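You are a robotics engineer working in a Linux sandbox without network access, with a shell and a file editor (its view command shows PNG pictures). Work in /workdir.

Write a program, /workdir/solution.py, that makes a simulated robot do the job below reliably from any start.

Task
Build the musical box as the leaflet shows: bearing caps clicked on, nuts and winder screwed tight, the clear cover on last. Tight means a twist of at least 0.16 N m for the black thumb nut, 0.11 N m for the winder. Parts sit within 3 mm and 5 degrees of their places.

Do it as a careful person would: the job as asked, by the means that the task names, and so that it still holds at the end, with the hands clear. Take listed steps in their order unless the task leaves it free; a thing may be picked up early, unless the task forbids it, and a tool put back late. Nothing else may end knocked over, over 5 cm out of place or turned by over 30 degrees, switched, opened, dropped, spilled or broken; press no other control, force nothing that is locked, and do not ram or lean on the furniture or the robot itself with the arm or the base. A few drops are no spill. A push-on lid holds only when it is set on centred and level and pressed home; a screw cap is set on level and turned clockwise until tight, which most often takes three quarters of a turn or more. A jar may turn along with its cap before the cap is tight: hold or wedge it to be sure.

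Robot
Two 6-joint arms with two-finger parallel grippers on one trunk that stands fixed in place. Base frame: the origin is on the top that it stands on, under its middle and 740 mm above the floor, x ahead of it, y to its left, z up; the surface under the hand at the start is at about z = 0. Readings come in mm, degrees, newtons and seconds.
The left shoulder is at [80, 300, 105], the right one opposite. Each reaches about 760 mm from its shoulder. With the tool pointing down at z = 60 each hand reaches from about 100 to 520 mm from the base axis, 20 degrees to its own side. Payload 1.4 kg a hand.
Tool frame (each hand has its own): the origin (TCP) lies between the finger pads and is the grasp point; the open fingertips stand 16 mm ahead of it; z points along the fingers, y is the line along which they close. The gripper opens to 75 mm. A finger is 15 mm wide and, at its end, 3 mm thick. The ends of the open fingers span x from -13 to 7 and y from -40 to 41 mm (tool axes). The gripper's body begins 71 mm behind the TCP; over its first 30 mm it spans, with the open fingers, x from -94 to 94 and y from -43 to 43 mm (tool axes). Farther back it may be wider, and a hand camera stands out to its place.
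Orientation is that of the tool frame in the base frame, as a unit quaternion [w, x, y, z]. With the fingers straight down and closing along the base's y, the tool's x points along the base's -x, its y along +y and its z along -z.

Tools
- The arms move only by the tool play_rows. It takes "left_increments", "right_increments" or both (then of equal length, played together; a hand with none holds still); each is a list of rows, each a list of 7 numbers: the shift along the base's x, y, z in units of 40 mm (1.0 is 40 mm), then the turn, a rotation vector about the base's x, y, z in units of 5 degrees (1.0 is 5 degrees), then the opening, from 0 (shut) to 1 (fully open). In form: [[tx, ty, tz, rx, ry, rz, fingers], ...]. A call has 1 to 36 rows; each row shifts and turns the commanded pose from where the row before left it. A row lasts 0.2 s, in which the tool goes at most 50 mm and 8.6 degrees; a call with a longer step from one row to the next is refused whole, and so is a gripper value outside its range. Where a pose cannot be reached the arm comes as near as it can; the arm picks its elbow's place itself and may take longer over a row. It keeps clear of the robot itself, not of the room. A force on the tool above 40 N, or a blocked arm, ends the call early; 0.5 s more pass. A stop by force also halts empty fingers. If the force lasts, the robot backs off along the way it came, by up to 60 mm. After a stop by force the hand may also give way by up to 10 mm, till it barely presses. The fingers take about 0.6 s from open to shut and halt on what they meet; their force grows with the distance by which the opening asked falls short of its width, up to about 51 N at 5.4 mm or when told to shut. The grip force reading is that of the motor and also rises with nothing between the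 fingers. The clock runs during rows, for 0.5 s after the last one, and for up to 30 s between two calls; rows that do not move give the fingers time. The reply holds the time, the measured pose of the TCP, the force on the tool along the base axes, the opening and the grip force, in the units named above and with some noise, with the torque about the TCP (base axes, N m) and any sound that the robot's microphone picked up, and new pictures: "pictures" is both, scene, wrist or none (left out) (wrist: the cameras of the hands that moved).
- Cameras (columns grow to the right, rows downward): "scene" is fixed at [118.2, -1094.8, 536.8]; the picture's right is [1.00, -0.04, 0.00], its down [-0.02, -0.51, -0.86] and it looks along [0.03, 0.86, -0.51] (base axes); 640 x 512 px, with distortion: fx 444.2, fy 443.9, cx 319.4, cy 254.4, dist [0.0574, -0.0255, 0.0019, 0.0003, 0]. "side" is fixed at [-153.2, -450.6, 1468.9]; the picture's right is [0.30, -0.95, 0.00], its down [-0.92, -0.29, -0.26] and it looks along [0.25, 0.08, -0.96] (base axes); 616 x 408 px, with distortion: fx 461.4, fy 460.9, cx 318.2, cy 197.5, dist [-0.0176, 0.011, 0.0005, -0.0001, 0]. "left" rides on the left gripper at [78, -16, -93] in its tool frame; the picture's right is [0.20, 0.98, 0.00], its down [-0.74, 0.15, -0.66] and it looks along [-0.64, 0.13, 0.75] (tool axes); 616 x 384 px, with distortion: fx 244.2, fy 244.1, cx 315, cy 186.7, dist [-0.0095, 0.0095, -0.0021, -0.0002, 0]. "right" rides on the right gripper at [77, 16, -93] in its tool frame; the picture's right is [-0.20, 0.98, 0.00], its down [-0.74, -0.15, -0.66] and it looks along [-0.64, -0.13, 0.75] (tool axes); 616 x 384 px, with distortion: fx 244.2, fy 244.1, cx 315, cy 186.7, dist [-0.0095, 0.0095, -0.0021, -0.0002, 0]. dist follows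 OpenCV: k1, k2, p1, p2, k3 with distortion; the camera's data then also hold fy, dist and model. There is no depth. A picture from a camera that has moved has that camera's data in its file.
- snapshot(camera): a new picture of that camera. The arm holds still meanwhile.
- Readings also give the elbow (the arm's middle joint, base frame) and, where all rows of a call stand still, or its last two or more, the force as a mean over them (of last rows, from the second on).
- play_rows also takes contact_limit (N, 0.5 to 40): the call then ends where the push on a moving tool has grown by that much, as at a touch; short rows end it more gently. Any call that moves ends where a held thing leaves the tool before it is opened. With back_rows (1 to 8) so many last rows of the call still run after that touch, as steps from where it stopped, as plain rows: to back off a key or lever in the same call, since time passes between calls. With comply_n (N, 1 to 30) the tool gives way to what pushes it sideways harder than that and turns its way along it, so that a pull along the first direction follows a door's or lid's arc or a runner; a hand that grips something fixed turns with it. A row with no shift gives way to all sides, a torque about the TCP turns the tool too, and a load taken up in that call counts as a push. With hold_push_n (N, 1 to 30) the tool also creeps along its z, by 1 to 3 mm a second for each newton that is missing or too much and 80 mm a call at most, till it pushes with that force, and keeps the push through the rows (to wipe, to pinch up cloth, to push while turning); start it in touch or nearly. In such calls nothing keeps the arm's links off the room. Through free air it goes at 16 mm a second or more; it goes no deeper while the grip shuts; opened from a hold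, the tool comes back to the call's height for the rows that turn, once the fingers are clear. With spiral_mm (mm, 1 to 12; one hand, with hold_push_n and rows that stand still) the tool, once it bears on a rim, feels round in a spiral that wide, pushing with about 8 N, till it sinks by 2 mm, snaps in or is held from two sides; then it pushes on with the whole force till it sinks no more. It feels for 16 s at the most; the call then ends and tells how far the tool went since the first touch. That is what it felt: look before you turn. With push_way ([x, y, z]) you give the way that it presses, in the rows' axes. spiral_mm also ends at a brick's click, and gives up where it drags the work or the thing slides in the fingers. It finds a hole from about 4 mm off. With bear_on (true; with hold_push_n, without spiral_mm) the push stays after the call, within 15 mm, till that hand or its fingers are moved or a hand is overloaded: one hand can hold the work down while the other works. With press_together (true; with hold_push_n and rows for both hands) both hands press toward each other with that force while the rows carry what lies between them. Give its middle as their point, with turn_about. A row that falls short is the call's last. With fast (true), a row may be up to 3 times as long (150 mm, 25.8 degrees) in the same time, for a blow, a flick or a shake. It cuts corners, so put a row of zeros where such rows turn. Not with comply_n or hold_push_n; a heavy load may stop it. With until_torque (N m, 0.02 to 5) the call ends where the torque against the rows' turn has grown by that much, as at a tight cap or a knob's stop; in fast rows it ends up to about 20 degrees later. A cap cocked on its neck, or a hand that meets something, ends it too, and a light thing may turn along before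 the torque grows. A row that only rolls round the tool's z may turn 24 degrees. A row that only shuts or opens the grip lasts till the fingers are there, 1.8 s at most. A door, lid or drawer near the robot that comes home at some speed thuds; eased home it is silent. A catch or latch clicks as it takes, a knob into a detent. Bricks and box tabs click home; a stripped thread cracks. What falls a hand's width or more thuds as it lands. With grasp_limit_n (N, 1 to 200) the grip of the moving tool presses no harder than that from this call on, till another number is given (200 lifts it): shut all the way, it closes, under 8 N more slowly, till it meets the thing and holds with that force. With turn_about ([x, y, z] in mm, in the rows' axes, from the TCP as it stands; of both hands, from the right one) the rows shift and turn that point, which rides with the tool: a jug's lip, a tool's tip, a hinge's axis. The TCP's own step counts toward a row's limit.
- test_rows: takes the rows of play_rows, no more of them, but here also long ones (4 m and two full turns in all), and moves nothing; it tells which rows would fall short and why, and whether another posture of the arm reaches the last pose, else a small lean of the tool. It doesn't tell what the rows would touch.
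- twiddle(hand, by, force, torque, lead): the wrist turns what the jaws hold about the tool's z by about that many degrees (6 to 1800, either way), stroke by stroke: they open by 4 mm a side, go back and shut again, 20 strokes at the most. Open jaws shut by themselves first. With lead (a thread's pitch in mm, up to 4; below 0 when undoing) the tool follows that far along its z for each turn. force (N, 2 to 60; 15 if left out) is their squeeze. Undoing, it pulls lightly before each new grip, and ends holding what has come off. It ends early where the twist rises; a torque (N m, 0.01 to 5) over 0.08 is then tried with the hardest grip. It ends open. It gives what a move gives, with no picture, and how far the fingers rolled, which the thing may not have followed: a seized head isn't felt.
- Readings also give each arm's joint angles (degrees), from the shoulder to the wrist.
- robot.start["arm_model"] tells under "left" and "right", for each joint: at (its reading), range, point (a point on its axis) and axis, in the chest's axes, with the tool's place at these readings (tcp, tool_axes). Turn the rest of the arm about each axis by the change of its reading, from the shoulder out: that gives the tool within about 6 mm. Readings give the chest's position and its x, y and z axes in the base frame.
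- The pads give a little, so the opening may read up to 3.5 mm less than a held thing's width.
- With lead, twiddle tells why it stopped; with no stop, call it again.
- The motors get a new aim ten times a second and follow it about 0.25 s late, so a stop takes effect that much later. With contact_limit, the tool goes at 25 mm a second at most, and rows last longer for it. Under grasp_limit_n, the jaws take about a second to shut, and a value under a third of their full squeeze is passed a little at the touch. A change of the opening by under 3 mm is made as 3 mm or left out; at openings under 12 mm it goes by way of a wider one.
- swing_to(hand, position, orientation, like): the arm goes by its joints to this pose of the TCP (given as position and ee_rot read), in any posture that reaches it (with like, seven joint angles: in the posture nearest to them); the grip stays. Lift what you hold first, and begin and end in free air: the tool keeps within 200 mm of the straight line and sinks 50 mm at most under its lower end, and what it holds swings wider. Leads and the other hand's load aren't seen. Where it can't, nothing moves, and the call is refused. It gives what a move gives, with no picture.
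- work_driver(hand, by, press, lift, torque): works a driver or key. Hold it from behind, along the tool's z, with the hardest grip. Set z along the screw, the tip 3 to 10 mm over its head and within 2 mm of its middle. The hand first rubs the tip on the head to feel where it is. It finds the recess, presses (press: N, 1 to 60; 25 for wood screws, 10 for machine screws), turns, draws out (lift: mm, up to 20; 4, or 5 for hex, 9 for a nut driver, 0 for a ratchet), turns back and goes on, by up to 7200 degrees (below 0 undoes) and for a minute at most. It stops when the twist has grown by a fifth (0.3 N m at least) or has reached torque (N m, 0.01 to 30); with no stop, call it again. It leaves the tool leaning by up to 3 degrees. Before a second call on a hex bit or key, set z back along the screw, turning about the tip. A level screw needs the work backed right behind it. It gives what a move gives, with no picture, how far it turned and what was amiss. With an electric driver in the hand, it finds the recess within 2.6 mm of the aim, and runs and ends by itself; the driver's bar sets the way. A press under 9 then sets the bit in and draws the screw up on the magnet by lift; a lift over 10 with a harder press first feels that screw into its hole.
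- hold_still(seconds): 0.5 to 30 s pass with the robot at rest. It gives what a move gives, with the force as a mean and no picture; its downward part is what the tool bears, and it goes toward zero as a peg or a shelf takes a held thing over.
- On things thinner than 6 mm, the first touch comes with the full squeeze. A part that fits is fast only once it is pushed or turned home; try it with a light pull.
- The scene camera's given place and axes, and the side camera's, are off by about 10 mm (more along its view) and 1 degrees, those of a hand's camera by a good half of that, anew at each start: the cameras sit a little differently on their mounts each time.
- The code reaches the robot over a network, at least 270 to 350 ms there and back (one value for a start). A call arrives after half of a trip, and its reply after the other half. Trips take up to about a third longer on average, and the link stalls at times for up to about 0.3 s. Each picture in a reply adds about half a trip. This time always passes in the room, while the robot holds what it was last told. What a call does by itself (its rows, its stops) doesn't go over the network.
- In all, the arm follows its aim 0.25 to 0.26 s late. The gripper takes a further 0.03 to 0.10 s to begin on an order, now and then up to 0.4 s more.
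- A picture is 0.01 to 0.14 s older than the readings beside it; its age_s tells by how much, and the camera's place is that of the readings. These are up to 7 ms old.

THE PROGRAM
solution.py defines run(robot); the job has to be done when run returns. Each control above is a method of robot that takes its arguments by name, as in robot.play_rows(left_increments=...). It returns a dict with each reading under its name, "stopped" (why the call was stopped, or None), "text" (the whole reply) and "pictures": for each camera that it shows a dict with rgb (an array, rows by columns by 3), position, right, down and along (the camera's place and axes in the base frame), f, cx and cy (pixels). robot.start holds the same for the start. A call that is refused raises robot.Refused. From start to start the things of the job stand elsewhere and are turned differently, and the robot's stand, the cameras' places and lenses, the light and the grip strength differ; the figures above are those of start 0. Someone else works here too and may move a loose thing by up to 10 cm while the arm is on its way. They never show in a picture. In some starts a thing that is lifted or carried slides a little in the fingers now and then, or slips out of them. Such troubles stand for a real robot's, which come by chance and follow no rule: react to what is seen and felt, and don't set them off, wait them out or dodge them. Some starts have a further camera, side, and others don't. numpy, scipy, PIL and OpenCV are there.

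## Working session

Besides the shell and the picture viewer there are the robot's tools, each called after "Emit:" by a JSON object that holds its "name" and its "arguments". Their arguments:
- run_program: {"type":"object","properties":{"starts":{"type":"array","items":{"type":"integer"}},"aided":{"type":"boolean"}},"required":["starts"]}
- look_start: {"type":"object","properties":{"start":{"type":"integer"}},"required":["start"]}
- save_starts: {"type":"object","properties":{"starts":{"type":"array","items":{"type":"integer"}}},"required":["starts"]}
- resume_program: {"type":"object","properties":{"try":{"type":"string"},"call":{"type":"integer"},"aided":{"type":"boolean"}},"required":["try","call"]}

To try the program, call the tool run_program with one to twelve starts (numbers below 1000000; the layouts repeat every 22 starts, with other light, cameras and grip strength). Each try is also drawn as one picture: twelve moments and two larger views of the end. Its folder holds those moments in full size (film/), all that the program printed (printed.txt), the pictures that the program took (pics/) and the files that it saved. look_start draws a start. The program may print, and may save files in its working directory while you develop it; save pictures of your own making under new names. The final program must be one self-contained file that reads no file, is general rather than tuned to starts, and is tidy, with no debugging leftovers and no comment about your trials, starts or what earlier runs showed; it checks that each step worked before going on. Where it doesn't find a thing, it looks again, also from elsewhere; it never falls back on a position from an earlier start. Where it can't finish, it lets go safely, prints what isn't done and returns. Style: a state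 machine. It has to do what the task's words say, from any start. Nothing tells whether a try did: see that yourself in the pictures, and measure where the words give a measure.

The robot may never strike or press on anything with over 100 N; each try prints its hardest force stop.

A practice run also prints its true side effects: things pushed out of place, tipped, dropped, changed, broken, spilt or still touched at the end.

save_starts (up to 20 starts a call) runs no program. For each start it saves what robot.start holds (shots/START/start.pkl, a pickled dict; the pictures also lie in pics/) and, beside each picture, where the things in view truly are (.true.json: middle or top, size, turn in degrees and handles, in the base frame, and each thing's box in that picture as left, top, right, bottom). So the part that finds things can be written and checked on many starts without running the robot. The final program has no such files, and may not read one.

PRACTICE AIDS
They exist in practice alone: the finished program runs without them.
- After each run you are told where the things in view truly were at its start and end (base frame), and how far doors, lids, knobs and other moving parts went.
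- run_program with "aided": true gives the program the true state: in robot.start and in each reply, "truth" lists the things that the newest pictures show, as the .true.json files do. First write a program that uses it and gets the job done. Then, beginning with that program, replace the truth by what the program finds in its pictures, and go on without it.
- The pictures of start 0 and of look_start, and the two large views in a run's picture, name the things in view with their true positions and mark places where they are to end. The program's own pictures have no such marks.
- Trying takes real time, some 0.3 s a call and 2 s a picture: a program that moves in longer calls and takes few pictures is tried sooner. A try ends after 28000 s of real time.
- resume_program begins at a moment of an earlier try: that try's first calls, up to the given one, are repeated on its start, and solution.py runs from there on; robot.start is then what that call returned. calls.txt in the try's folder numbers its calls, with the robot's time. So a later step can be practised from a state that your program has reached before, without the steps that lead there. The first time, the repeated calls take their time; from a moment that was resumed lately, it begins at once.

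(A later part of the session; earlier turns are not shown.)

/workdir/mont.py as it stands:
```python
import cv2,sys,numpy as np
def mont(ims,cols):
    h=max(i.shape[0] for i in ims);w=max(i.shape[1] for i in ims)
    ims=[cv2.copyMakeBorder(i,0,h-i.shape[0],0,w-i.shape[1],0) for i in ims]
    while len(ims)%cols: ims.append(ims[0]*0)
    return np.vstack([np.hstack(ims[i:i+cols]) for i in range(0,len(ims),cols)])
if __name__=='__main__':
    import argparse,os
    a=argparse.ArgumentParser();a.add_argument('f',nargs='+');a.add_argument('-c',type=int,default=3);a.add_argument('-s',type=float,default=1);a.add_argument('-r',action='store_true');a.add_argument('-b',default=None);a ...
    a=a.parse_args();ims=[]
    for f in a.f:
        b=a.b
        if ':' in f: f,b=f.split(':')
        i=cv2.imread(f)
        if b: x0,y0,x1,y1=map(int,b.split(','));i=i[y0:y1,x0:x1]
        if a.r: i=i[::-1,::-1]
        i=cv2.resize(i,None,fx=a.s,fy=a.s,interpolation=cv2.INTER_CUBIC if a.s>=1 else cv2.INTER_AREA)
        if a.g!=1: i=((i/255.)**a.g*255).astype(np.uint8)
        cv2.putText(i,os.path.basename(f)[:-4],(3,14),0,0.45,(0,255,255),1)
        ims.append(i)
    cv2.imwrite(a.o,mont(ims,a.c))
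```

```bash
cd /workdir && cat src/k_job.py src/i_eyes.py
```

```text
# ---------------------------------------------------------------- the job

SWEEPS = {"right": [polar(azimuth, 140, 170) for azimuth in (-100, -50, 0, 50, 100)] + [polar(azimuth, 330, 135) for azimuth in (70, 40, 5, -35)],
          "left": [polar(azimuth, 190, 170) for azimuth in (45, 85)]}
LARGE, MOST_SETBACKS = ("cover", "comb", "bar", "cylinder", "barrel"), 14
TOLERANCE = np.array([3.0, 3.0, 5.0])

State = enum.Enum("State", "SURVEY CALIBRATE FIND_BASE NEXT_STEP LOCATE SEARCH PLAN GRASP HAND_OVER SET_DOWN INSERT SCREW PRESS VERIFY "
                           "RECOVER FINISH DONE")


def close_up(body):
    """The place before the tool at which a body shows large and whole."""
    return 25, 35 + min(body.shape.radius, 70)


class Progress:
    """How one step of the leaflet has gone so far."""

    def __init__(self):
        self.setbacks = self.searches = self.detours = self.presses = self.faults = 0
        self.fastened, self.trouble = False, None


class Job:
    """The state machine. Each state is a method that returns the next state; a setback leads to RECOVER."""

    def __init__(self, robot):
        self.belief = belief = Belief()
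        self.arms = [Arm(name, robot, belief) for name in ("right", "left")]
        self.eyes = Eyes(belief)
        self.room = Room(belief, self.arms, self.eyes.table)
        self.hands = Hands(belief, self.eyes, self.room)
        belief.base = belief.add("base", BASE)
        self.leaflet, self.comb_rest, self.cylinder_rest = (belief.add(name, LOOKS[name].shape) for name in ("leaflet", "comb rest", "cylinder rest"))
        self.parts = [belief.add(step.name, KINDS[step.name].shape) for step in STEPS]
        self.steps, self.progress, self.calibrated = list(STEPS), Progress(), False
        self.part = self.leg = self.arm = None

    def run(self, state=State.SURVEY):
        while state is not State.DONE:
            try:
                state = getattr(self, state.name.lower())()
            except Exception as trouble:
                self.progress.trouble, state = trouble, State.RECOVER
                self.progress.setbacks += 1

    @property
    def step(self):
        return self.steps[0]

    # ---- looking round

    def sweep(self, arm, shifted=0):
        """Pictures of the table from an arm's side; each further sweep takes them from other places."""
        self.hands.park(self.room.other(arm))
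        pictures, arm.opening = [], 0.0
        for posture in SWEEPS[arm.name]:
            self.hands.move(arm, posture + np.array([-9 * (shifted % 3), 0, 0, 0, 0, 20 * (-1) ** shifted]) * (shifted > 0), look=True)
            pictures.append(self.eyes.look(arm))
        return pictures

    def among_parts(self, places):
        """Which of some places are those where the kit's parts may lie."""
        base = self.belief.base.T
        return self.eyes.table.holds(places) & (places[:, 1] < base[1, 3] + 130) & (places[:, 0] < base[0, 3] + 250)

    def find_parts(self, pictures):
        """Looks for the large things first, as they hide the small ones."""
        self.eyes.find([part for part in self.parts if part.name in LARGE], pictures, self.among_parts)
        comb, cylinder = (next(part.T for part in self.parts if part.name == name) for name in ("comb", "cylinder"))
        for rest, T, offset in ((self.comb_rest, comb, 20), (self.cylinder_rest, cylinder, 0)):
            if rest.T is None and T is not None:
                self.eyes.try_at(rest, flat(*apply(T, (offset, 0, 0))[:2], 0, bearing(T[:, 0])), pictures)
        self.eyes.find([self.comb_rest, self.cylinder_rest], pictures, self.among_parts)
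        self.eyes.find(self.parts, pictures, self.among_parts)

    def survey(self):
        belief, eyes = self.belief, self.eyes
        for arm in self.arms:
            if arm.gap > FULL_GAP - 2:
                belief.see_fingers(arm.picture())
        pictures = [picture for arm in self.arms[::-1] for picture in self.sweep(arm, self.progress.setbacks)]
        eyes.find([belief.base], pictures, lambda places: places[:, 0] > -60)
        if belief.base.T is None:
            raise Setback("the base is not to be seen")
        for picture in pictures:
            eyes.table.note(picture)
        eyes.find([self.leaflet], pictures, lambda places: places[:, 0] > belief.base.T[0, 3] + 200)
        self.find_parts(pictures)
        if self.leaflet.T is None:
            edge = max(apply(body.T, body.shape.corners)[:, 0].max() for body in belief.placed())
            belief.put(self.leaflet, shift(edge + 15, belief.base.T[1, 3] - 200), ON_TABLE)
        self.leaflet.shape = LEAFLET_WALL
        self.room.fixtures.append((NEIGHBOURS, shift(*belief.base.T[:2, 3])))
        return State.CALIBRATE

    def calibrate(self):
        """Each arm looks at the base with its wrist turned in several ways, which tells how far off its readings are."""
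        for arm in self.arms:
            seen = 0
            for y, roll in ((-45, -70), (45, -20), (-45, 30), (45, 75), (0, -45), (0, 50)):
                point = apply(self.belief.base.T, (-10, y * arm.side, 40))
                T = self.room.viewpoint(arm, point, (-20, 100), roll, body=self.belief.base) if seen < 4 else None
                if T is not None:
                    self.hands.aim = (arm, T)
                    picture = self.hands.travel(arm, T)
                    seen += self.eyes.see_base(picture)
                    self.eyes.find([part for part in self.parts if part.name == "cover"], [picture], self.among_parts)
        self.calibrated = True
        return State.NEXT_STEP

    def find_base(self):
        """Looks for the base, which does not show where it was."""
        base, was = self.belief.base, self.belief.base.T
        pictures = [picture for arm in self.arms if arm.load is None for picture in self.sweep(arm, self.progress.setbacks)]
        self.belief.lose(base)
        self.eyes.find([base], pictures, lambda places: np.linalg.norm(places - base.last, axis=1) < 160)
        if base.T is None:
            self.belief.put(base, was, ON_TABLE)
        self.eyes.misses = 0
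        return self.resume()

    # ---- one step of the leaflet

    def next_step(self):
        self.part, self.progress, self.room.margin = None, Progress(), 1.0
        self.room.mishaps.clear()
        return State.LOCATE if self.steps else State.FINISH

    def locate(self):
        """Chooses the part for the step. One that has just been lost is sought first."""
        loose = [part for part in self.parts if part.name == self.step.name and part.seat is None]
        known = [part for part in loose if part.T is not None]
        if self.part is not None and self.part.T is None and self.progress.searches < 2:
            return State.SEARCH
        if self.part not in known or self.progress.setbacks % 4 == 3:
            self.part = next((part for part in known if part is not self.part), (known or loose)[0])
        return State.PLAN if known else State.SEARCH

    def search(self):
        """Looks for the part round the place where it was lost, or else all over the table and then round where it shows."""
        part, progress, seeker = self.part, self.progress, Seeker(self.room, self.part)
        progress.searches += 1
        if part.last is not None and progress.searches % 3:
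            pictures, points = [], seeker.places(part.last[:2] - 220, part.last[:2] + 220, 5)
            for _ in range(1 + progress.searches % 3):
                self.look_again(part.last * (1, 1, 0), (-10, 125 + min(part.shape.radius, 70)), pictures, 150)
        else:
            pictures = [picture for arm in self.arms for picture in self.sweep(arm, progress.searches)]
            points = seeker.places((-60, -740), (600, 400), 6)
            self.eyes.find(self.parts, pictures, self.among_parts)
            if part.T is not None and part.last is not None:
                self.belief.lose(part)
                progress.searches = 0
                return State.SEARCH
        clues, passed = [Clues(self.room, picture, part) for picture in pictures if part.T is None], []
        while part.T is None and len(passed) < 3 and (point := seeker.spot(clues, points, passed)) is not None:
            passed.append(point)
            self.look_closely(seeker, point, clues)
        self.eyes.find([part], pictures, self.among_parts)
        if part.T is None:
            raise Setback("it is not to be found")
        progress.searches, seen = 0, inv(self.belief.base.T) @ part.T
        if self.begun(seen):
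            self.belief.seat(part, seen)
            return self.judge(seen)
        return State.PLAN

    def look_again(self, point, place, pictures, reach):
        """Adds a picture of a point to some others, and measures the things within some reach of it. Tells if it could."""
        picture = self.hands.look_at(point, place, self.part, pictures)
        if picture is not None:
            self.eyes.see_around(picture, point, reach, self.part)
            pictures.append(picture)
        return picture is not None

    def look_closely(self, seeker, point, clues):
        """Looks at a likely point from three sides, and enters the part if it is there."""
        pictures, close = [], []
        while len(pictures) < 3 and self.look_again(point, close_up(self.part), pictures, 40 + seeker.outer):
            close.append(Clues(self.room, pictures[-1], self.part))
            point = seeker.spot(clues + close, voxels(point - 25, point + 25, 2).reshape(-1, 3))
            if point is None:
                return
        seeker.enter(close if len(close) > 1 else clues + close, point)

    def plan(self):
        part, holder, room = self.part, self.part.holder, self.room
        if holder is None:
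            self.leg = first_pick(room, part, self.step)
            if self.leg is None:
                room.margin, self.progress.presses = max(0.0, room.margin - 0.5), 0
                self.belief.lose(part)
                raise Setback("no hand can pick it up")
            return State.GRASP
        self.leg = next(iter(Route(room, part, self.step).legs), None)
        if self.leg is not None:
            return State.INSERT if self.leg.last else State.SET_DOWN
        if holder.grasp not in KINDS[part.name].grips:
            self.leg = meeting(room, holder, part, Grip(inv(part.T), holder.grasp.width))
            if self.leg is not None:
                return State.HAND_OVER
        self.leg, room.margin = way_down(room, part), max(0.0, room.margin - 0.5)
        return State.SET_DOWN

    def grasp(self):
        self.hands.take(self.part, self.leg)
        return State.PLAN

    def hand_over(self):
        self.hands.hand_over(self.part, self.leg)
        return State.PLAN

    def set_down(self):
        self.hands.set_down(self.part, self.leg)
        self.progress.detours += 1
        if self.progress.detours > 4:
            raise Setback("no hand can take it to its place")
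        return State.PLAN

    def insert(self):
        self.arm, self.progress.presses = self.part.holder, 0
        self.arm.clicks = 0
        self.hands.insert(self.part, self.step, self.leg)
        self.progress.fastened = self.step.clicks and self.arm.clicks > 0
        self.hands.lift(self.arm)
        return State.SCREW if self.step.thread else State.VERIFY

    def screw(self):
        self.arm = self.hands.screw(self.part, self.step)
        self.progress.fastened = True
        self.hands.lift(self.arm)
        return State.VERIFY

    def press(self):
        self.progress.presses += 1
        self.arm = self.hands.press(self.part, self.step)
        self.progress.fastened |= self.step.clicks and self.arm.clicks > 0
        self.hands.lift(self.arm)
        return State.VERIFY

    def verify(self):
        """Looks, if need be from several sides, where the part sits."""
        part, views = self.part, []
        seen = self.eyes.inspect(self.eyes.look(self.arm or self.arms[0]), part, views)
        while len(views) < 4 and (seen is None or (self.step.misfit(seen) / TOLERANCE).max() > 0.35 + 0.1 * len(views)):
            picture = self.hands.look_at(apply(self.belief.where(part), part.shape.centre), close_up(part), part, [view[0] for view in views])
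            if picture is None:
                break
            seen = self.eyes.inspect(picture, part, views)
        if seen is None and not self.progress.fastened:
            self.belief.lose(part)
            raise Setback("it is not to be seen in its place")
        return self.judge(part.seat if seen is None else seen)

    def begun(self, seen):
        """Whether a part that is seen at some pose on the base has at least begun to go into its seat."""
        return (self.step.misfit(seen) < (4, self.step.entry, 20)).all()

    def judge(self, seen):
        """Ends the step if the part, seen at some pose on the base, sits well and is fast. Else tells what to do about it."""
        part, step, progress = self.part, self.step, self.progress
        presses = KINDS[part.name].presses and progress.presses < 2
        fast = progress.fastened or not (step.thread or step.clicks and presses)
        well = (step.misfit(seen) / TOLERANCE).max() < min(1.0, (0.6 if presses else 0.8) + 0.1 * progress.faults)
        if fast and well or progress.fastened and progress.faults > 1:
            self.belief.seat(part, step.seat @ turn(2, bearing(seen[:, 0]) - bearing(step.seat[:, 0]) if step.axis is Z else 0))
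            self.belief.merge(part)
            self.steps.pop(0)
            return State.NEXT_STEP
        progress.faults += 1
        if progress.fastened and not (step.thread or presses):
            return State.VERIFY
        if progress.fastened or self.begun(seen) and (step.thread or presses):
            self.belief.seat(part, seen)
            return State.SCREW if step.thread else State.PRESS
        self.belief.put(part, self.belief.base.T @ seen, ON_BASE / 4)
        raise Setback("it does not sit in its place")

    # ---- when something goes wrong, and at the end

    def recover(self):
        if self.hands.aim is not None and not isinstance(self.progress.trouble, Slip):
            self.room.mishaps.append(self.hands.aim)
        self.hands.aim = None
        if self.progress.setbacks > MOST_SETBACKS:
            return State.FINISH
        for arm in self.arms:
            self.hands.back_off(arm)
        return State.FIND_BASE if self.calibrated and self.eyes.misses > 2 else self.resume()

    def resume(self):
        """The state with which the work goes on."""
        if not self.calibrated:
            return State.SURVEY if self.leaflet.shape is LEAFLET else State.CALIBRATE
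        if self.part is not None and self.part.seat is not None:
            return State.VERIFY
        return State.PLAN if self.part is not None and self.part.holder else State.LOCATE

    def finish(self):
        """Puts down what a hand still holds, takes both hands away and tells how things stand."""
        for arm in self.arms:
            for action in (self.hands.back_off, self.unload, self.unload, self.hands.park):
                try:
                    action(arm)
                except Exception as trouble:
                    print(f"While the {arm.name} arm got clear: {trouble}.")
        if self.steps:
            print(f"Not done: {', '.join(step.name for step in self.steps)}. Stopped at the {self.step.name}: {self.progress.trouble}.")
        else:
            print("The musical box is built.")
        return State.DONE

    def unload(self, arm):
        if arm.load is not None:
            self.hands.set_down(arm.load, way_down(self.room, arm.load))


def run(robot):
    Job(robot).run()


# ---------------------------------------------------------------- keeping track of things

ON_TABLE = variance(4, 4, 0.2, 0.3, 0.3, 5)
NUDGED = variance(0.4, 0.4, 0.05, 0.02, 0.02, 0.15)
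IN_HAND = variance(1.0, 0.3, 0.5, 1.0, 1.5, 1.0)
SLIDING = variance(0.6, 0.05, 0.6, 0.2, 1.5, 0.2)
SLID = variance(4, 0.3, 4, 2, 12, 8)
ON_BASE = variance(0.7, 0.7, 5, 2.5, 2.5, 4)


class Eyes(Finder):
    """Keeps the belief in step with what the hands' cameras show. misses counts the pictures in a row that lacked the base."""

    def __init__(self, belief):
        super().__init__(belief)
        self.table, self.misses = Table(belief), 0

    def look(self, arm):
        picture = arm.picture()
        self.table.note(picture)
        return picture

    def see_base(self, picture):
        """Measures the base. Tells if it shows where it is believed to be."""
        belief = self.belief
        fit = belief.measure(picture, belief.base)
        if fit.share > 0.07 and (fit.support < 0.42 or fit.surprise > 4.5):
            belief.doubt(picture.arm)
            belief.loosen(belief.base, ON_TABLE / 4)
            fit = belief.measure(picture, belief.base)
        seen = fit.share > 0.07 and fit.support > 0.38
        if seen:
            belief.learn(fit)
        self.misses = 0 if seen else self.misses + (fit.share > 0.07)
        return seen

    def see_load(self, picture, body):
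        """Measures how a body sits in the fingers, where it may have slid. Tells if it shows there."""
        belief = self.belief
        belief.loosen(body, SLIDING)
        fit, wide = belief.measure(picture, body), belief.measure(picture, body, spread=SLID)
        if wide.support - 0.02 * wide.surprise ** 2 > fit.support + 0.05 or fit.support < min(0.42, wide.support - 0.1):
            belief.loosen(body, SLID)
            fit = wide
        seen = fit.share > 0.15 and fit.support > 0.38
        if seen:
            belief.learn(fit)
            self.check_ends(picture, body)
        return seen

    def see_lying(self, picture, body, least=0.6):
        """Measures a body where it is believed to lie. Tells if it is there."""
        fit = self.belief.measure(picture, body)
        seen = fit.merit() > least * LOOKS[body.name].least
        if seen:
            self.belief.learn(fit)
        return seen

    def see_around(self, picture, point, reach, but):
        """Measures the things within some reach of a point."""
        for other in self.belief.placed(but):
            loose = other.name != "leaflet" and other.holder is None and other.seat is None
            if loose and other.shape.distance(apply(inv(other.T), [point]))[0] < reach:
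                if other is self.belief.base:
                    self.see_base(picture)
                else:
                    self.belief.loosen(other, ON_TABLE / 4)
                    self.see_lying(picture, other, 0.9)

    def watch(self, picture, body):
        """Measures the body that is about to be taken, and looks for it nearby if it isn't there."""
        if not self.see_lying(picture, body):
            self.belief.lose(body)
            self.find([body], [picture], lambda places: np.linalg.norm(places - body.last, axis=1) < 150)
            raise Setback("it is not where it was")
        self.check_ends(picture, body)

    def check_ends(self, picture, body):
        """Makes sure that the cylinder's gear is at the end where it is believed to be."""
        if body.name == "cylinder":
            T, others = self.belief.expect(picture, body)[0], self.belief.blockers(picture, body)
            here, there = (likeness(picture, CYLINDER, T @ shift(x) @ twin, others, ["black"])[0] for x, twin in zip((0, -4), HALF))
            if there > here + 0.25:
                self.belief.put(body, body.T @ HALF[1], IN_HAND * 9 if body.holder else ON_TABLE, body.holder)
                raise Setback("its gear is at the other end")

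    def inspect(self, picture, body, views):
        """Where a body that was set on the base is seen to be, in the base's frame; None if it doesn't show there.

        The picture joins the earlier views of it."""
        self.see_base(picture)
        views.append((picture, self.belief.expect(picture, body)[0], self.belief.blockers(picture, body)))
        move, fits = settle(body.shape, body.own(ON_BASE), VIEW_ERROR / 3, *views)
        shown = [fit.support > 0.4 and likeness(fit.picture, body.shape, fit.T, fit.others)[0] > 0.15 for fit in fits if fit.share > 0.15]
        return body.seat @ twist(move) if sum(shown) > 0.4 * len(shown) else None
```

```bash
cd /workdir && for s in 23 45 67; do echo "--- $s"; grep -n -E "==|leg|SETBACK|ERROR|blocked" runs/020_start$s/log.txt | head -50; done
```

```text
--- 23
1:== SURVEY barrel  [call 0, setbacks 0, cpu 2, rss 132]
37:== CALIBRATE barrel  [call 15, setbacks 0, cpu 66, rss 283]
55:== NEXT_STEP barrel  [call 24, setbacks 0, cpu 69, rss 283]
56:== LOCATE barrel  [call 24, setbacks 0, cpu 69, rss 283]
57:== PLAN barrel  [call 24, setbacks 0, cpu 69, rss 283]
58:   leg GRASP left * [132.  48.   0.] part at [ 126.27 -248.92    0.02] cpu 5.8
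59:== GRASP barrel  [call 39, setbacks 0, cpu 75, rss 283]
62:#42 t117 l n2 [-1.6 -1.8 -5.3 -0.7  0.6  1.6] pictu=wrist -> p [129.6, -257.5, 60.2] F [-0.2, 0.7, -0.1] M [-0.01, 0.01, 0.02] gap 50.0 0.1 STOP row 2 (left hand): the arm was blocked (arm near the robot's body); the command stops so far: 1
63:!! SETBACK the arm was stopped on its way @ glide < take < grasp
64:== RECOVER barrel  [call 42, setbacks 1, cpu 76, rss 283]
66:== LOCATE barrel  [call 43, setbacks 1, cpu 76, rss 283]
67:== PLAN barrel  [call 43, setbacks 1, cpu 76, rss 283]
79:   leg GRASP left * [148. 200.   0.] part at [ 125.36 -249.78    0.05] cpu 5.7
80:== GRASP barrel  [call 60, setbacks 1, cpu 81, rss 283]
90:== PLAN barrel  [call 67, setbacks 1, cpu 84, rss 283]
91:   leg SET_DOWN left * [148. 200.   0.] part at [ 126.23 -248.99   30.93] cpu 0.9
92:== SET_DOWN barrel  [call 69, setbacks 1, cpu 85, rss 283]
101:== PLAN barrel  [call 77, setbacks 1, cpu 87, rss 283]
102:   leg GRASP left 0 last part at [148.83 199.95   0.02] cpu 0.1
103:== GRASP barrel  [call 78, setbacks 1, cpu 87, rss 283]
114:== PLAN barrel  [call 86, setbacks 1, cpu 89, rss 283]
115:   leg INSERT left * last part at [147.29 198.43  29.71] cpu 0.0
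116:== INSERT barrel  [call 86, setbacks 1, cpu 89, rss 283]
135:== VERIFY barrel  [call 98, setbacks 1, cpu 91, rss 283]
139:== NEXT_STEP   [call 98, setbacks 1, cpu 92, rss 283]
140:== FINISH   [call 98, setbacks 0, cpu 92, rss 283]
--- 45
1:== SURVEY barrel  [call 0, setbacks 0, cpu 2, rss 132]
37:== CALIBRATE barrel  [call 14, setbacks 0, cpu 55, rss 257]
55:== NEXT_STEP barrel  [call 23, setbacks 0, cpu 58, rss 257]
56:== LOCATE barrel  [call 23, setbacks 0, cpu 58, rss 257]
57:== PLAN barrel  [call 23, setbacks 0, cpu 58, rss 257]
59:   leg GRASP left * [148. 208.   0.] part at [ 124.85 -249.03    0.04] cpu 4.7
60:== GRASP barrel  [call 37, setbacks 0, cpu 63, rss 257]
64:!! SETBACK the arm fell short @ play < probe < glide < take < grasp
65:== RECOVER barrel  [call 40, setbacks 1, cpu 63, rss 257]
67:== LOCATE barrel  [call 41, setbacks 1, cpu 63, rss 257]
68:== PLAN barrel  [call 41, setbacks 1, cpu 63, rss 257]
80:   leg GRASP right * [ 180. -160.    0.] part at [ 124.15 -248.95    0.04] cpu 6.7
81:== GRASP barrel  [call 55, setbacks 1, cpu 70, rss 257]
92:== PLAN barrel  [call 65, setbacks 1, cpu 73, rss 257]
93:   leg SET_DOWN right * [ 180. -160.    0.] part at [ 127.13 -249.05   27.05] cpu 0.8
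94:== SET_DOWN barrel  [call 66, setbacks 1, cpu 73, rss 257]
103:== PLAN barrel  [call 72, setbacks 1, cpu 74, rss 257]
104:   leg GRASP left 1 last part at [ 179.18 -158.41   -0.01] cpu 0.0
105:== GRASP barrel  [call 73, setbacks 1, cpu 74, rss 257]
119:== PLAN barrel  [call 80, setbacks 1, cpu 77, rss 257]
120:   leg INSERT left * last part at [ 180.44 -160.45   31.17] cpu 0.0
121:== INSERT barrel  [call 81, setbacks 1, cpu 77, rss 257]
140:== VERIFY barrel  [call 88, setbacks 1, cpu 78, rss 257]
144:== NEXT_STEP   [call 88, setbacks 1, cpu 78, rss 257]
145:== FINISH   [call 88, setbacks 0, cpu 78, rss 257]
--- 67
1:== SURVEY barrel  [call 0, setbacks 0, cpu 2, rss 132]
37:== CALIBRATE barrel  [call 15, setbacks 0, cpu 55, rss 258]
55:== NEXT_STEP barrel  [call 24, setbacks 0, cpu 58, rss 258]
56:== LOCATE barrel  [call 24, setbacks 0, cpu 58, rss 258]
57:== PLAN barrel  [call 24, setbacks 0, cpu 58, rss 258]
59:   leg GRASP left * [196. -48.   0.] part at [ 125.9  -248.4     0.01] cpu 4.1
60:== GRASP barrel  [call 34, setbacks 0, cpu 62, rss 258]
61:#36 t112 l n23 [-107.  -329.2  -81.1  -61.9  -18.8 -155.9] pictu=wrist -> p [142.7, -239.5, 65.0] F [0.2, -1.4, -0.1] M [-0.01, -0.01, 0.01] gap 50.6 0.1 STOP row 23 (left hand): the arm was blocked (arm near the robot's body); the comman stops so far: 1
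62:!! SETBACK the arm was stopped on its way @ follow < move < travel < take < grasp
63:== RECOVER barrel  [call 36, setbacks 1, cpu 63, rss 258]
65:== LOCATE barrel  [call 37, setbacks 1, cpu 63, rss 258]
66:== PLAN barrel  [call 37, setbacks 1, cpu 63, rss 258]
78:   leg GRASP right * [ 180. -160.    0.] part at [ 125.9  -248.4     0.01] cpu 5.4
79:== GRASP barrel  [call 49, setbacks 1, cpu 68, rss 258]
90:== PLAN barrel  [call 59, setbacks 1, cpu 71, rss 258]
91:   leg SET_DOWN right * [ 180. -160.    0.] part at [ 124.4  -251.39   27.19] cpu 0.8
92:== SET_DOWN barrel  [call 60, setbacks 1, cpu 72, rss 258]
101:== PLAN barrel  [call 66, setbacks 1, cpu 73, rss 258]
102:   leg GRASP left 1 last part at [ 179.43 -158.75    0.01] cpu 0.0
103:== GRASP barrel  [call 67, setbacks 1, cpu 73, rss 258]
117:== PLAN barrel  [call 74, setbacks 1, cpu 75, rss 258]
118:   leg INSERT left * last part at [ 182.67 -159.13   29.08] cpu 0.0
119:== INSERT barrel  [call 75, setbacks 1, cpu 75, rss 258]
140:== VERIFY barrel  [call 83, setbacks 1, cpu 77, rss 258]
144:== NEXT_STEP   [call 83, setbacks 1, cpu 77, rss 258]
145:== FINISH   [call 83, setbacks 0, cpu 77, rss 258]
```

```bash
cd /workdir && sed -n 57,80p runs/020_start23/log.txt | cut -c1-330; echo; sed -n 57,81p runs/020_start45/log.txt | cut -c1-330; echo; cat src/a_geom.py | sed -n 75,158p
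```

```text
== PLAN barrel  [call 24, setbacks 0, cpu 69, rss 283]
   leg GRASP left * [132.  48.   0.] part at [ 126.27 -248.92    0.02] cpu 5.8
== GRASP barrel  [call 39, setbacks 0, cpu 75, rss 283]
#41 t115 l n23 [-106.4 -331.1  -80.5  -60.9  -20.1 -155.7] pictu=wrist -> p [129.9, -256.5, 60.7] F [-0.6, 2.4, -0.6] M [-0.02, 0.04, -0.01] gap 50.0 0.1  
    meas barrel sup 0.68 share 0.88 surp 1.8 [0.78 1.   0.19] [-1.9  -1.7   4.84 -0.72  0.59  2.21]
#42 t117 l n2 [-1.6 -1.8 -5.3 -0.7  0.6  1.6] pictu=wrist -> p [129.6, -257.5, 60.2] F [-0.2, 0.7, -0.1] M [-0.01, 0.01, 0.02] gap 50.0 0.1 STOP row 2 (left hand): the arm was blocked (arm near the robot's body); the command stops so far: 1
!! SETBACK the arm was stopped on its way @ glide < take < grasp
== RECOVER barrel  [call 42, setbacks 1, cpu 76, rss 283]
#43 t119 l n5 [ 0.3  0.8 30.   0.  -0.   0. ]  -> p [130.0, -256.6, 90.1] F [-0.3, 2.1, -1.9] M [-0.02, 0.05, 0.03] gap 50.0 0.2  stops so far: 1
== LOCATE barrel  [call 43, setbacks 1, cpu 76, rss 283]
== PLAN barrel  [call 43, setbacks 1, cpu 76, rss 283]
#45 test 24 left hand would fall short: row 23, 24 (row 23: the arm would meet the robot's body; short by 18.0 mm and 5.0 degrees; another posture of the arm reaches the last pose)
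#46 test 24 left hand would fall short: row 23, 24 (row 23: the arm would meet the robot's body; short by 21.0 mm and 6.0 degrees; another posture of the arm reaches the last pose)
#48 test 19 right hand would fall short: row 7, 8, 9, 10, 11, 12, 13, 14, 15 (row 7: the arm would meet the other arm; short by 10.0 mm and 3.0 degrees; no clear posture reaches the last pose from here)
#49 test 19 right hand would fall short: row 7, 8, 9, 10, 11, 12, 13, 14, 15, 16 (row 7: the arm would meet the other arm; short by 10.0 mm and 3.0 degrees; no clear posture reaches the last pose from here)
#50 test 19 left hand would fall short: row 18, 19 (row 18: the arm would meet the robot's body; short by 32.0 mm and 7.0 degrees; no clear posture reaches the last pose from here)
#51 test 20 right hand would fall short: row 7, 8, 9, 10, 11, 13, 14, 15, 16 (row 7: the arm would meet the other arm; short by 14.0 mm and 4.0 degrees; no clear posture reaches the last pose from here)
#53 test 17 right hand would fall short: row 7, 8, 9, 10, 11, 12 (row 7: the arm would meet the other arm; short by 20.0 mm and 6.0 degrees; no clear posture reaches the last pose from here)
#54 test 22 left hand would fall short: row 21, 22 (row 21: the arm would meet the robot's body; short by 15.0 mm and 4.0 degrees; no clear posture reaches the last pose from here; it does with the tool turned by
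#55 test 20 left hand would fall short: row 19, 20 (row 19: the arm would meet the robot's body; short by 26.0 mm and 6.0 degrees; no clear posture reaches the last pose from here)
#56 test 20 left hand would fall short: row 19, 20 (row 19: the arm would meet the robot's body; short by 19.0 mm and 4.0 degrees; no clear posture reaches the last pose from here)
#57 test 20 left hand would fall short: row 19, 20 (row 19: the arm would meet the robot's body; short by 32.0 mm and 8.0 degrees; no clear posture reaches the last pose from here)
   leg GRASP left * [148. 200.   0.] part at [ 125.36 -249.78    0.05] cpu 5.7
== GRASP barrel  [call 60, setbacks 1, cpu 81, rss 283]

== PLAN barrel  [call 23, setbacks 0, cpu 58, rss 257]
#27 test 18 right hand would fall short: row 18 (row 18: the arm would meet the robot's body; short by 4.0 mm and 0.0 degrees; no clear posture reaches the last pose from here; it does with the tool turned by [-9
   leg GRASP left * [148. 208.   0.] part at [ 124.85 -249.03    0.04] cpu 4.7
== GRASP barrel  [call 37, setbacks 0, cpu 63, rss 257]
#39 t112 l n10 [-106.8 -329.7  -77.3  -17.6   29.3   -3.4] pictu=wrist -> p [130.1, -255.9, 65.1] F [0.0, 0.8, 0.1] M [-0.03, 0.0, 0.01] gap 49.7 0.1  
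    meas barrel sup 0.81 share 0.84 surp 0.5 [0.97 1.   0.48] [-0.79 -0.04  0.76 -0.01 -0.21  1.01]
#40 t113 l n2 [-0.7 -0.2 -9.4  0.2  0.5  0.9] pictu=wrist -> p [130.0, -255.0, 61.1] F [0.8, -2.3, -0.1] M [0.01, 0.0, 0.03] gap 49.7 0.1  left hand out of reach, approached as far as the arm can: row 1 (row 1: the arm would meet the robot's body; short by 7.0 mm and 1.0 degrees)
!! SETBACK the arm fell short @ play < probe < glide < take < grasp
== RECOVER barrel  [call 40, setbacks 1, cpu 63, rss 257]
#41 t115 l n3 [ 0.   0.6 14.9  0.  -0.   0. ]  -> p [130.2, -255.0, 76.9] F [-0.5, 0.7, 0.7] M [-0.01, -0.03, 0.0] gap 49.7 0.1  
== LOCATE barrel  [call 41, setbacks 1, cpu 63, rss 257]
== PLAN barrel  [call 41, setbacks 1, cpu 63, rss 257]
#42 test 26 left hand would fall short: row 25, 26 (row 25: the arm would meet the robot's body; short by 7.0 mm and 2.0 degrees; no clear posture reaches the last pose from here; it does with the tool turned by 
#43 test 19 right hand would fall short: row 7, 8, 9, 10, 11, 12, 13, 14, 17, 18, 19 (row 7: the arm would meet the other arm; short by 11.0 mm and 3.0 degrees; no clear posture reaches the last pose from here)
#44 test 24 left hand would fall short: row 23, 24 (row 23: the arm would meet the robot's body; short by 21.0 mm and 5.0 degrees; no clear posture reaches the last pose from here)
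#45 test 19 right hand would fall short: row 7, 8, 9, 10, 11, 12, 13, 14, 19 (row 7: the arm would meet the other arm; short by 10.0 mm and 3.0 degrees; no clear posture reaches the last pose from here)
#46 test 27 left hand would fall short: row 26, 27 (row 26: the arm would meet the robot's body; short by 12.0 mm and 4.0 degrees; another posture of the arm reaches the last pose)
#47 test 24 left hand would fall short: row 23, 24 (row 23: the arm would meet the robot's body; short by 29.0 mm and 6.0 degrees; no clear posture reaches the last pose from here)
#48 test 24 left hand would fall short: row 23, 24 (row 23: the arm would meet the robot's body; short by 9.0 mm and 2.0 degrees; no clear posture reaches the last pose from here; it does with the tool turned by 
#49 test 20 right hand would fall short: row 7, 8, 9, 10, 11, 12, 13, 14, 18, 19, 20 (row 7: the arm would meet the other arm; short by 15.0 mm and 4.0 degrees; no clear posture reaches the last pose from here)
#50 test 17 right hand would fall short: row 7, 8, 9, 10, 11, 12, 13, 14 (row 7: the arm would meet the other arm; short by 19.0 mm and 5.0 degrees; no clear posture reaches the last pose from here)
#52 test 24 left hand would fall short: row 23, 24 (row 23: the arm would meet the robot's body; short by 27.0 mm and 6.0 degrees; no clear posture reaches the last pose from here)
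#54 test 19 right hand would fall short: row 7, 8, 9, 10, 11, 12, 13, 14, 17, 18, 19 (row 7: the arm would meet the other arm; short by 11.0 mm and 3.0 degrees; no clear posture reaches the last pose from here)
   leg GRASP right * [ 180. -160.    0.] part at [ 124.15 -248.95    0.04] cpu 6.7
== GRASP barrel  [call 55, setbacks 1, cpu 70, rss 257]

def twist_of(T):
    return np.r_[T[:3, 3], spin_of(T[:3, :3])]


def adjoint(T):
    """Carries a small twist from the frame T into the frame that T is given in."""
    A = np.zeros((6, 6))
    A[:3, :3] = A[3:, 3:] = T[:3, :3]
    A[:3, 3:] = np.cross(T[:3, 3], T[:3, :3].T).T * math.pi / 180
    return A


def bearing(v):
    return math.degrees(math.atan2(v[1], v[0]))


def wrap(angle):
    return (angle + 180) % 360 - 180


def angle_between(a, b):
    return math.degrees(math.atan2(np.linalg.norm(np.cross(a, b)), np.dot(a, b)))


def apart(a, b):
    """How many mm and how many degrees two poses are apart."""
    return float(np.linalg.norm(b[:3, 3] - a[:3, 3])), float(np.linalg.norm(spin_of(b[:3, :3] @ a[:3, :3].T)))


def unit(v):
    return v / np.linalg.norm(v, axis=-1, keepdims=True)


def facing(yaw, pitch=0.0):
    """Tool axes: camera behind when looking along yaw, fingers leaning forward by pitch."""
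    return about(2, yaw) @ about(1, -pitch) @ DOWN


# ---------------------------------------------------------------- kinematics

JOINT_RANGE = np.array([[-148, 173], [-88, 118], [2, 175], [-88, 88], [2, 178], [-118, 118]], float)
COLUMN = np.array([60.0, -300.0, 105.0])
SHOULDER, UPPER_ARM, FOREARM, WRIST, HAND = 20.0, 264.0, (-60.0, 0.0, 245.0), 74.0, (-44.0, 0.0, -166.0)


def mirrored(T, side):
    """The left arm (side -1) is the mirror image of the right one (side 1)."""
    m = np.array([1.0, side, 1.0, 1.0])
    return T * np.outer(m, m)


def links(q, side):
    """The frames behind the six joints, and the tool's."""
    steps = [pose(about(2, q[0]), COLUMN), pose(about(1, q[1]), (SHOULDER, 0, 0)), pose(about(1, q[2]), (0, 0, UPPER_ARM)),
             pose(about(1, q[3] - 180), FOREARM), pose(about(0, 90 - q[4]), (0, 0, -WRIST)), pose(about(2, -q[5])),
             pose(DOWN, HAND)]
    frames, T = [], np.eye(4)
    for step in steps:
        T = T @ step
        frames.append(mirrored(T, side))
    return frames


def joints_for(T, side):
    """The joint angles that put the tool at T (one pose or an array of them); NaN where it is out of reach."""
    T = mirrored(T, side)
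    x, y, z = np.moveaxis(T[..., :3, :] @ (HAND[0], 0, HAND[2], 1) - COLUMN, -1, 0)
    q0 = np.arctan2(y, x)
    cos, sin = np.cos(q0)[..., None], np.sin(q0)[..., None]
    out, across = cos * T[..., 0, :] + sin * T[..., 1, :], cos * T[..., 1, :] - sin * T[..., 0, :]
    swing, roll = np.arcsin(np.clip(across[..., 2], -1, 1)), np.arctan2(across[..., 0], across[..., 1])
    pitch = np.arctan2(out[..., 2], -T[..., 2, 2])
    r, h = np.hypot(x, y) - SHOULDER - WRIST * np.sin(pitch), z + WRIST * np.cos(pitch)
    forearm = math.hypot(FOREARM[0], FOREARM[2])
    c = (r * r + h * h - UPPER_ARM ** 2 - forearm ** 2) / (2 * UPPER_ARM * forearm)
    bend = np.where(np.abs(c) < 1, np.arccos(np.clip(c, -1, 1)), np.nan)
    q1 = math.pi / 2 - np.arctan2(h, r) - np.arctan2(forearm * np.sin(bend), UPPER_ARM + forearm * c)
    q2 = bend + math.atan2(-FOREARM[0], FOREARM[2])
    return wrap(np.degrees(np.stack([q0, q1, q2, math.pi - q1 - q2 - pitch, math.pi / 2 - swing, roll], -1)))


def leeway(q):
    """Degrees that the joints have left to their nearest limit."""
    return np.nan_to_num(np.minimum(q - JOINT_RANGE[:, 0], JOINT_RANGE[:, 1] - q).min(-1), nan=-99.0)
```

```bash
cd /workdir && cat rp.py | head -120; cat devhook.py | head -200
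```

```text
# replay helpers: exec(open('rp.py').read())
import glob,os,pickle,sys
_src=''.join(open(f).read() for f in sorted(glob.glob('/workdir/src/[a-y]_*.py')))+open('/workdir/devhook.py').read()
import types
devsol=types.ModuleType('devsol');sys.modules['devsol']=devsol;exec(compile(_src,'devsol','exec'),devsol.__dict__)
globals().update({k:v for k,v in devsol.__dict__.items() if not k.startswith('__')})
devsol.log=lambda *a:print(*a) if VERB[0] else None
devsol.show=lambda *a,**k:None
VERB=[False]
def rec(run,n):
    name,k,r=pickle.load(open(f'/workdir/runs/{run}/rec/{n:04d}.pkl','rb'))
    r['pictures']={h:{**p,'rgb':cv2.imdecode(p['rgb'],1)} for h,p in r['pictures'].items()};return r
def job_at(run,n):
    ms=sorted(glob.glob(f'/workdir/runs/{run}/marks/*.pkl'),key=os.path.getmtime);m=[f for f in ms if int(os.path.basename(f)[:4])<=n][-1]
    return load_mark(m)
def pic(job,run,n):
    r=rec(run,n);h=list(r['pictures'])[0];arm=[a for a in job.arms if a.name==h][0]
    for a in job.arms: a.note(r)
    return Picture(r['pictures'][h],arm)
def crop(picture,items,r=None,size=400,text=''):
    uv=picture.pixels(apply(items[0][1],items[0][0].corners));c=(uv.max(0)+uv.min(0))/2;r=r or float(np.clip((uv.max(0)-uv.min(0)).max()*.75,45,260));sc=size/2/r
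    A=np.array([[sc,0,size/2-sc*c[0]],[0,sc,size/2-sc*c[1]]])
    im=cv2.warpAffine(picture.rgb[:,:,::-1],A,(size,size),flags=cv2.INTER_CUBIC);im=((im/255.)**.8*255).astype(np.uint8)
    for (sh,T,*o),col in zip(items,[(255,0,255),(0,255,255),(0,0,255),(255,128,0)]*9):
        if o and o[0] is None: continue
        for u,v in Outline(picture,sh,T,o[0] if o else ()).uv@A[:,:2].T+A[:,2]: cv2.circle(im,(int(u+.5),int(v+.5)),0,col,-1)
    cv2.putText(im,text,(4,14),0,.5,(0,255,255),1);return im
from mont import mont
class Stop(BaseException): pass
class Replay:
    """Feeds recorded replies; raises Stop after the picture of call `until` was used."""
    Refused=type('Refused',(Exception,),{})
    def __init__(s,run,n,until): s.run,s.n,s.until=run,n,until
    def test_rows(s,**k): return {'text':''}
    def play_rows(s,**k):
        if s.n>=s.until: raise Stop
        s.n+=1
        while not os.path.exists(f'/workdir/runs/{s.run}/rec/{s.n:04d}.pkl'): s.n+=1
        devsol.DEV['calls']=s.n;return rec(s.run,s.n)
def replay(run,frm,until):
    ms=sorted(glob.glob(f'/workdir/runs/{run}/marks/*.pkl'),key=os.path.getmtime);m=[f for f in ms if int(os.path.basename(f)[:4])<=frm][-1]
    job=load_mark(m);name=os.path.basename(m)[:-4];n=int(name[:4]);R=Replay(run,n,until);devsol.mark=lambda *a:None
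    k=n
    while k>0 and not os.path.exists(f'/workdir/runs/{run}/rec/{k:04d}.pkl'): k-=1
    for a in job.arms:
        a.robot=R
        if k: a.note(rec(run,k))
    try: job.run(State[name[5:].upper()])
    except Stop: pass
    return job
def overlay(p,B,sc=2,only=None):
    im=cv2.resize(p.rgb[:,:,::-1],None,fx=sc,fy=sc,interpolation=cv2.INTER_CUBIC);im=((im/255.)**.8*255).astype(np.uint8)
    for b in B.bodies:
        if b.T is not None and b.name!='leaflet' and (only is None or b.name in only):
            T,H=B.expect(p,b)
            for u,v in (Outline(p,b.shape,T,B.blockers(p,b)).uv+.5)*sc: cv2.circle(im,(int(u),int(v)),0,(255,0,255) if b is B.base else (0,0,255) if b.holder else (255,255,0),-1)
    return im
def zoom(p,B,box,sc=6,only=None):
    x0,y0,x1,y1=box
    im=cv2.resize(p.rgb[y0:y1,x0:x1,::-1],None,fx=sc,fy=sc,interpolation=cv2.INTER_CUBIC);im=((im/255.)**.8*255).astype(np.uint8)
    for b in B.bodies:
        if b.T is not None and b.name!='leaflet' and (only is None or b.name in only):
            T,H=B.expect(p,b)
            for u,v in (Outline(p,b.shape,T,B.blockers(p,b)).uv+.5-(x0,y0))*sc: cv2.circle(im,(int(u),int(v)),1,(255,0,255) if b is B.base else (0,255,0) if b.holder else (255,255,0),-1)
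    return im


# ---- development hooks
import os, pickle, time, sys, json, glob, resource, traceback, io
np.set_printoptions(precision=2, suppress=True, linewidth=220)
DEV = dict(calls=0, shown=0, quiet=0, last={})
def log(*a):
    with open('log.txt', 'a') as f: print(*a, file=f)
def show(picture, body, fit, tag=''):
    B = picture.arm.belief
    uv = picture.pixels(apply(fit.T, body.shape.corners)); c = (uv.max(0) + uv.min(0)) / 2; r = float(np.clip((uv.max(0) - uv.min(0)).max() * .75, 45, 260)); sc = 200 / r
    A = np.array([[sc, 0, 200 - sc * c[0]], [0, sc, 200 - sc * c[1]]])
    im = cv2.warpAffine(picture.rgb[:, :, ::-1], A, (400, 400), flags=cv2.INTER_CUBIC); im = ((im / 255.) ** .8 * 255).astype(np.uint8)
    for u, v in Outline(picture, body.shape, fit.T, B.blockers(picture, body)).uv @ A[:, :2].T + A[:, 2]: cv2.circle(im, (int(u + .5), int(v + .5)), 0, (255, 0, 255), -1)
    DEV['shown'] += 1; name = '%03d_%02d_%s' % (DEV['calls'], DEV['shown'] % 100, body.name.replace(' ', '_'))
    cv2.putText(im, name + ' %.2f' % fit.support + tag, (4, 14), 0, .5, (0, 255, 255), 1); os.makedirs('fit', exist_ok=True); cv2.imwrite('fit/' + name + '.jpg', im, [1, 90])
class Recorder:
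    def __init__(s, robot): s.r = robot; s.start = robot.start; s.Refused = robot.Refused
    def __getstate__(s): return {}
    def __getattr__(s, name):
        if name.startswith('__'): raise AttributeError(name)
        def call(**k):
            r = getattr(s.r, name)(**k); DEV['calls'] += 1
            if name == 'test_rows':
                if 'short' in r['text']: log('#%d test' % DEV['calls'], len(list(k.values())[0]), r['text'][:200])
                return r
            os.makedirs('rec', exist_ok=True); q = dict(r)
            q['pictures'] = {h: {**p, 'rgb': cv2.imencode('.png', np.asarray(p['rgb']))[1]} for h, p in (r.get('pictures') or {}).items()}
            pickle.dump((name, k, q), open('rec/%04d.pkl' % DEV['calls'], 'wb'))
            h = k.get('hand') or ('left' if 'left_increments' in k else 'right'); rows = k.get(h + '_increments')
            o = {a: b for a, b in k.items() if 'increments' not in a}
            if h + '_position' in r:
                tot = np.sum(rows, 0)[:6] * [40, 40, 40, 5, 5, 5] if rows else ''
                extra = [l for l in r['text'].split('\n') if l and not l.startswith(('t:', 'left_', 'right_', 'chest', 'left joints', 'right joints', 'truth'))]
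                log('#%d t%.0f %s n%d' % (DEV['calls'], r['t'], h[0], len(rows or ())), np.round(tot, 1) if rows else '', ' '.join('%s=%s' % (a[:5], b) for a, b in o.items()), '-> p', r[h + '_position'], 'F', r[h + '_ft_force'], 'M', r[h + '_torque'], 'gap', r[h + '_finger_gap'], r[h + '_grasp_force'], ('STOP ' + str(r['stopped'])[11:90]) if r['stopped'] else '', ' | '.join(l for l in extra if not l.startswith('stopped in row'))[:400])
            DEV['last'] = r
            return r
        return call
def wrap_method(cls, name, make):
    setattr(cls, name, make(getattr(cls, name)))
def _quiet(f):
    def g(self, *a, **k):
        DEV['quiet'] += 1; t = time.process_time(); before = [b for b in self.belief.bodies if b.T is None]
        try: return f(self, *a, **k)
        finally:
            DEV['quiet'] -= 1
            for b in before:
                if b.T is not None: log('  FOUND', b.name, b.T[:3, 3], 'yaw %.0f' % bearing(b.T[:, 0]), 'merit %.2f' % DEV.get('merits', {}).get(id(b), 0))
            if time.process_time() - t > 1: log('  find took %.0f s' % (time.process_time() - t))
    return g
for _n in ('find', 'try_at'): wrap_method(Finder, _n, _quiet)
def _enter(f):
    def g(self, body, T, first, pictures, merit):
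        DEV.setdefault('merits', {})[id(body)] = merit
        return f(self, body, T, first, pictures, merit)
    return g
wrap_method(Finder, 'enter', _enter)
def _measure(f):
    def g(self, picture, body, pinned=None, spread=None):
        fit = f(self, picture, body, pinned, spread)
        if not DEV['quiet'] and not DEV.get('mock'):
            lk = likeness(picture, body.shape, fit.T, self.blockers(picture, body)) if body.name != 'base' and spread is not SLID else ()
            log('   ', 'wide' if spread is SLID else 'insp' if spread is not None else 'meas', body.name, 'sup %.2f share %.2f surp %.1f' % (fit.support, fit.share, fit.surprise), np.array(lk), fit.move)
            if spread is not SLID: show(picture, body, fit)
        return fit
    return g
wrap_method(Belief, 'measure', _measure)
def _feel(f):
    def g(self, arm, point, height, *a): log('    feel', point, height); return f(self, arm, point, height, *a)
    return g
wrap_method(Belief, 'feel', _feel)
def _fingers(f):
    def g(self, picture): r = f(self, picture); log('fingers', picture.arm.name, r); return r
    return g
wrap_method(Belief, 'see_fingers', _fingers)
def _play(f):
    def g(self, *a, **k):
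        try: return f(self, *a, **k)
        finally:
            job = DEV.get('job')
            if job and self.load is not None and self.load.holder is self and job.steps and DEV.get('state') == 'insert':
                B = job.belief; T = inv(B.base.T) @ B.where(self.load); S = job.step.seat; ax = 0 if job.step.name == 'cylinder' else 2
                if np.linalg.norm(T[:2, 3] - S[:2, 3]) < 10: log('      off', T[:3, 3] - S[:3, 3], 'tilt %.1f' % angle_between(T[:3, ax], S[:3, ax]))
    return g
wrap_method(Arm, 'play', _play)
def _judge(f):
    def g(self, seen):
        st = self.step; r = f(self, seen)
        log('    JUDGE', r.name, seen[:3, 3] - st.seat[:3, 3], 'misfit', st.misfit(seen)); return r
    return g
wrap_method(Job, 'judge', _judge)
def _settle(f):
    def g(shape, spread, error, *views):
        move, fits = f(shape, spread, error, *views)
        if DEV.get('state') == 'verify':
            log('    insp', move, [(round(x.support, 2), round(x.share, 2), round(likeness(x.picture, shape, x.T, x.others)[0], 2)) for x in fits])
            show(fits[-1].picture, DEV['job'].part, fits[-1], ' insp')
        return move, fits
    return g
settle = _settle(settle)
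def _spot(f):
    def g(self, clues, points, passed=()):
        t = time.process_time(); r = f(self, clues, points, passed); log('    spot', r, len(clues), 'pics %.1f s' % (time.process_time() - t)); return r
    return g
wrap_method(Seeker, 'spot', _spot)
def _srate(f):
    def g(self, clues, guess):
        r = f(self, clues, guess); DEV.setdefault('rated', []).append(r); return r
    return g
wrap_method(Seeker, 'rate', _srate)
def _senter(f):
    def g(self, clues, point):
        DEV['rated'] = []; t = time.process_time(); r = f(self, clues, point); R = sorted(DEV['rated'], key=lambda e: -e[0])
        log('    SEEK', r, '%d guesses %.0f s' % (len(R), time.process_time() - t))
        for m, T, lv in R[:4]: log('        %.2f' % m, lv, apply(T, self.shape.centre), 'up', T[2, :3])
        for c in clues: show(c.picture, self.body, type('F', (), dict(T=c.view @ R[0][1], support=R[0][0])), ' seek')
        return r
    return g
wrap_method(Seeker, 'enter', _senter)
def _follow(f):
    """Fault injection: opens the fingers part way along a carry."""
    def g(self, postures, **k):
        job = DEV.get('job'); faults = DEV.get('faults', [])
        if job and self.load is not None and faults and STEPS.index(job.step) == faults[0][0] and DEV['state'] in faults[0][2:] + ['insert']:
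            share = faults.pop(0)[1]; rs = self.readings_through(postures); n = max(1, round(share * len(rs)))
            self.play(rs[:n], rest=0); body, self.load = self.load, None
            self.grip(self.gap + 12); self.belief.lose(body); log('** INJECTED DROP at', body.last); self.grip(0)
            raise Slip('injected')
        return f(self, postures, **k)
    return g
wrap_method(Arm, 'follow', _follow)
def _statics():
    out = {'S' + k: v for k, v in globals().items() if isinstance(v, (Shape, Kind))}
    out.update({'T%d' % i: s for i, s in enumerate(STEPS)})
    for k, kind in KINDS.items(): out.update({'G%s%d' % (k, i): g for i, g in enumerate(kind.grips)})
    return out
class _P(pickle.Pickler):
    ids = {id(v): k for k, v in _statics().items()}
    def persistent_id(self, o): return self.ids.get(id(o))
class _U(pickle.Unpickler):
    def persistent_load(self, k): return _statics().get(k)
def mark(job, state):
    os.makedirs('marks', exist_ok=True); keep = [a.reply for a in job.arms]
    for a in job.arms: a.reply = {k: v for k, v in a.reply.items() if k != 'pictures'}
    _P(open('marks/%04d_%s.pkl' % (DEV['calls'], state), 'wb')).dump(job)
    for a, r in zip(job.arms, keep): a.reply = r
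def load_mark(path):
    job = _U(open(path, 'rb')).load()
    if not hasattr(job, 'progress'):
        job.progress = Progress(); job.calibrated = True; job.hands.hindered = False; job.eyes.misses = 0
        for b in job.belief.bodies: b.last = None
        for b in [b for b in job.belief.bodies if b.seat is not None and b is not job.part]: job.belief.merge(b)
        job.room.trunk = job.room.fixtures[:3]; job.room.margin = 1.0
    return job
def _state(name):
    def make(f):
        def g(self):
            DEV['job'], DEV['state'] = self, name; t = time.process_time()
            log('== %s %s  [call %d, setbacks %d, cpu %.0f, rss %d]' % (name.upper(), self.steps[0].name if self.steps else '', DEV['calls'], self.progress.setbacks, t, resource.getrusage(0).ru_maxrss / 1024))
            if not DEV.get('mock'): mark(self, name)
            try: r = f(self)
            except Setback as e:
                log('!! SETBACK', e, '@', ' < '.join(x.name for x in traceback.extract_tb(e.__traceback__)[::-1] if x.name != 'g')); print('setback at call', DEV['calls'], name, self.steps[0].name if self.steps else '', e); raise
            except Exception as e:
                log('!! ERROR', traceback.format_exc()); print('ERROR at call', DEV['calls'], name, repr(e))
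                if DEV.get('mock'): traceback.print_exc(); sys.exit()
                raise
            if name == 'plan':
                l = self.leg; K = KINDS[self.part.name].grips
                log('   leg', r.name, l.arm.name, K.index(l.grip) if l.grip in K else '*', 'last' if l.last else l.rest[:3, 3] if l.rest is not None else '', 'part at', self.belief.where(self.part)[:3, 3], 'cpu %.1f' % (time.process_time() - t))
            return r
        return g
    return make
for _s in State:
    if _s is not State.DONE: wrap_method(Job, _s.name.lower(), _state(_s.name.lower()))
def run(robot):
    cfg = json.load(open('/workdir/dev.json')); start = os.getcwd().split('start')[-1].split('_')[0]; rec = Recorder(robot)
    DEV['faults'] = cfg.get('faults', {}).get(start, [])
    if cfg.get('resume') and robot.start['t'] > 0:
        path = cfg['resume'][start]; job = load_mark('/workdir/runs/' + path); name = os.path.basename(path)[:-4]; DEV['calls'] = int(name[:4])
        for a in job.arms: a.robot = rec; a.note(robot.start)
        exec(cfg.get('patch', ''), globals(), dict(job=job))
        return job.run(State[name[5:].upper()])
    os.makedirs('rec', exist_ok=True); pickle.dump(robot.start, open('rec/start.pkl', 'wb')); job = Job(rec)
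    if cfg.get('script'): return exec(open('/workdir/' + cfg['script']).read(), {**globals(), 'job': job, 'robot': robot})
    if start in cfg.get('subsets', {}): job.steps = [STEPS[i] for i in cfg['subsets'][start]]
    job.run()
```

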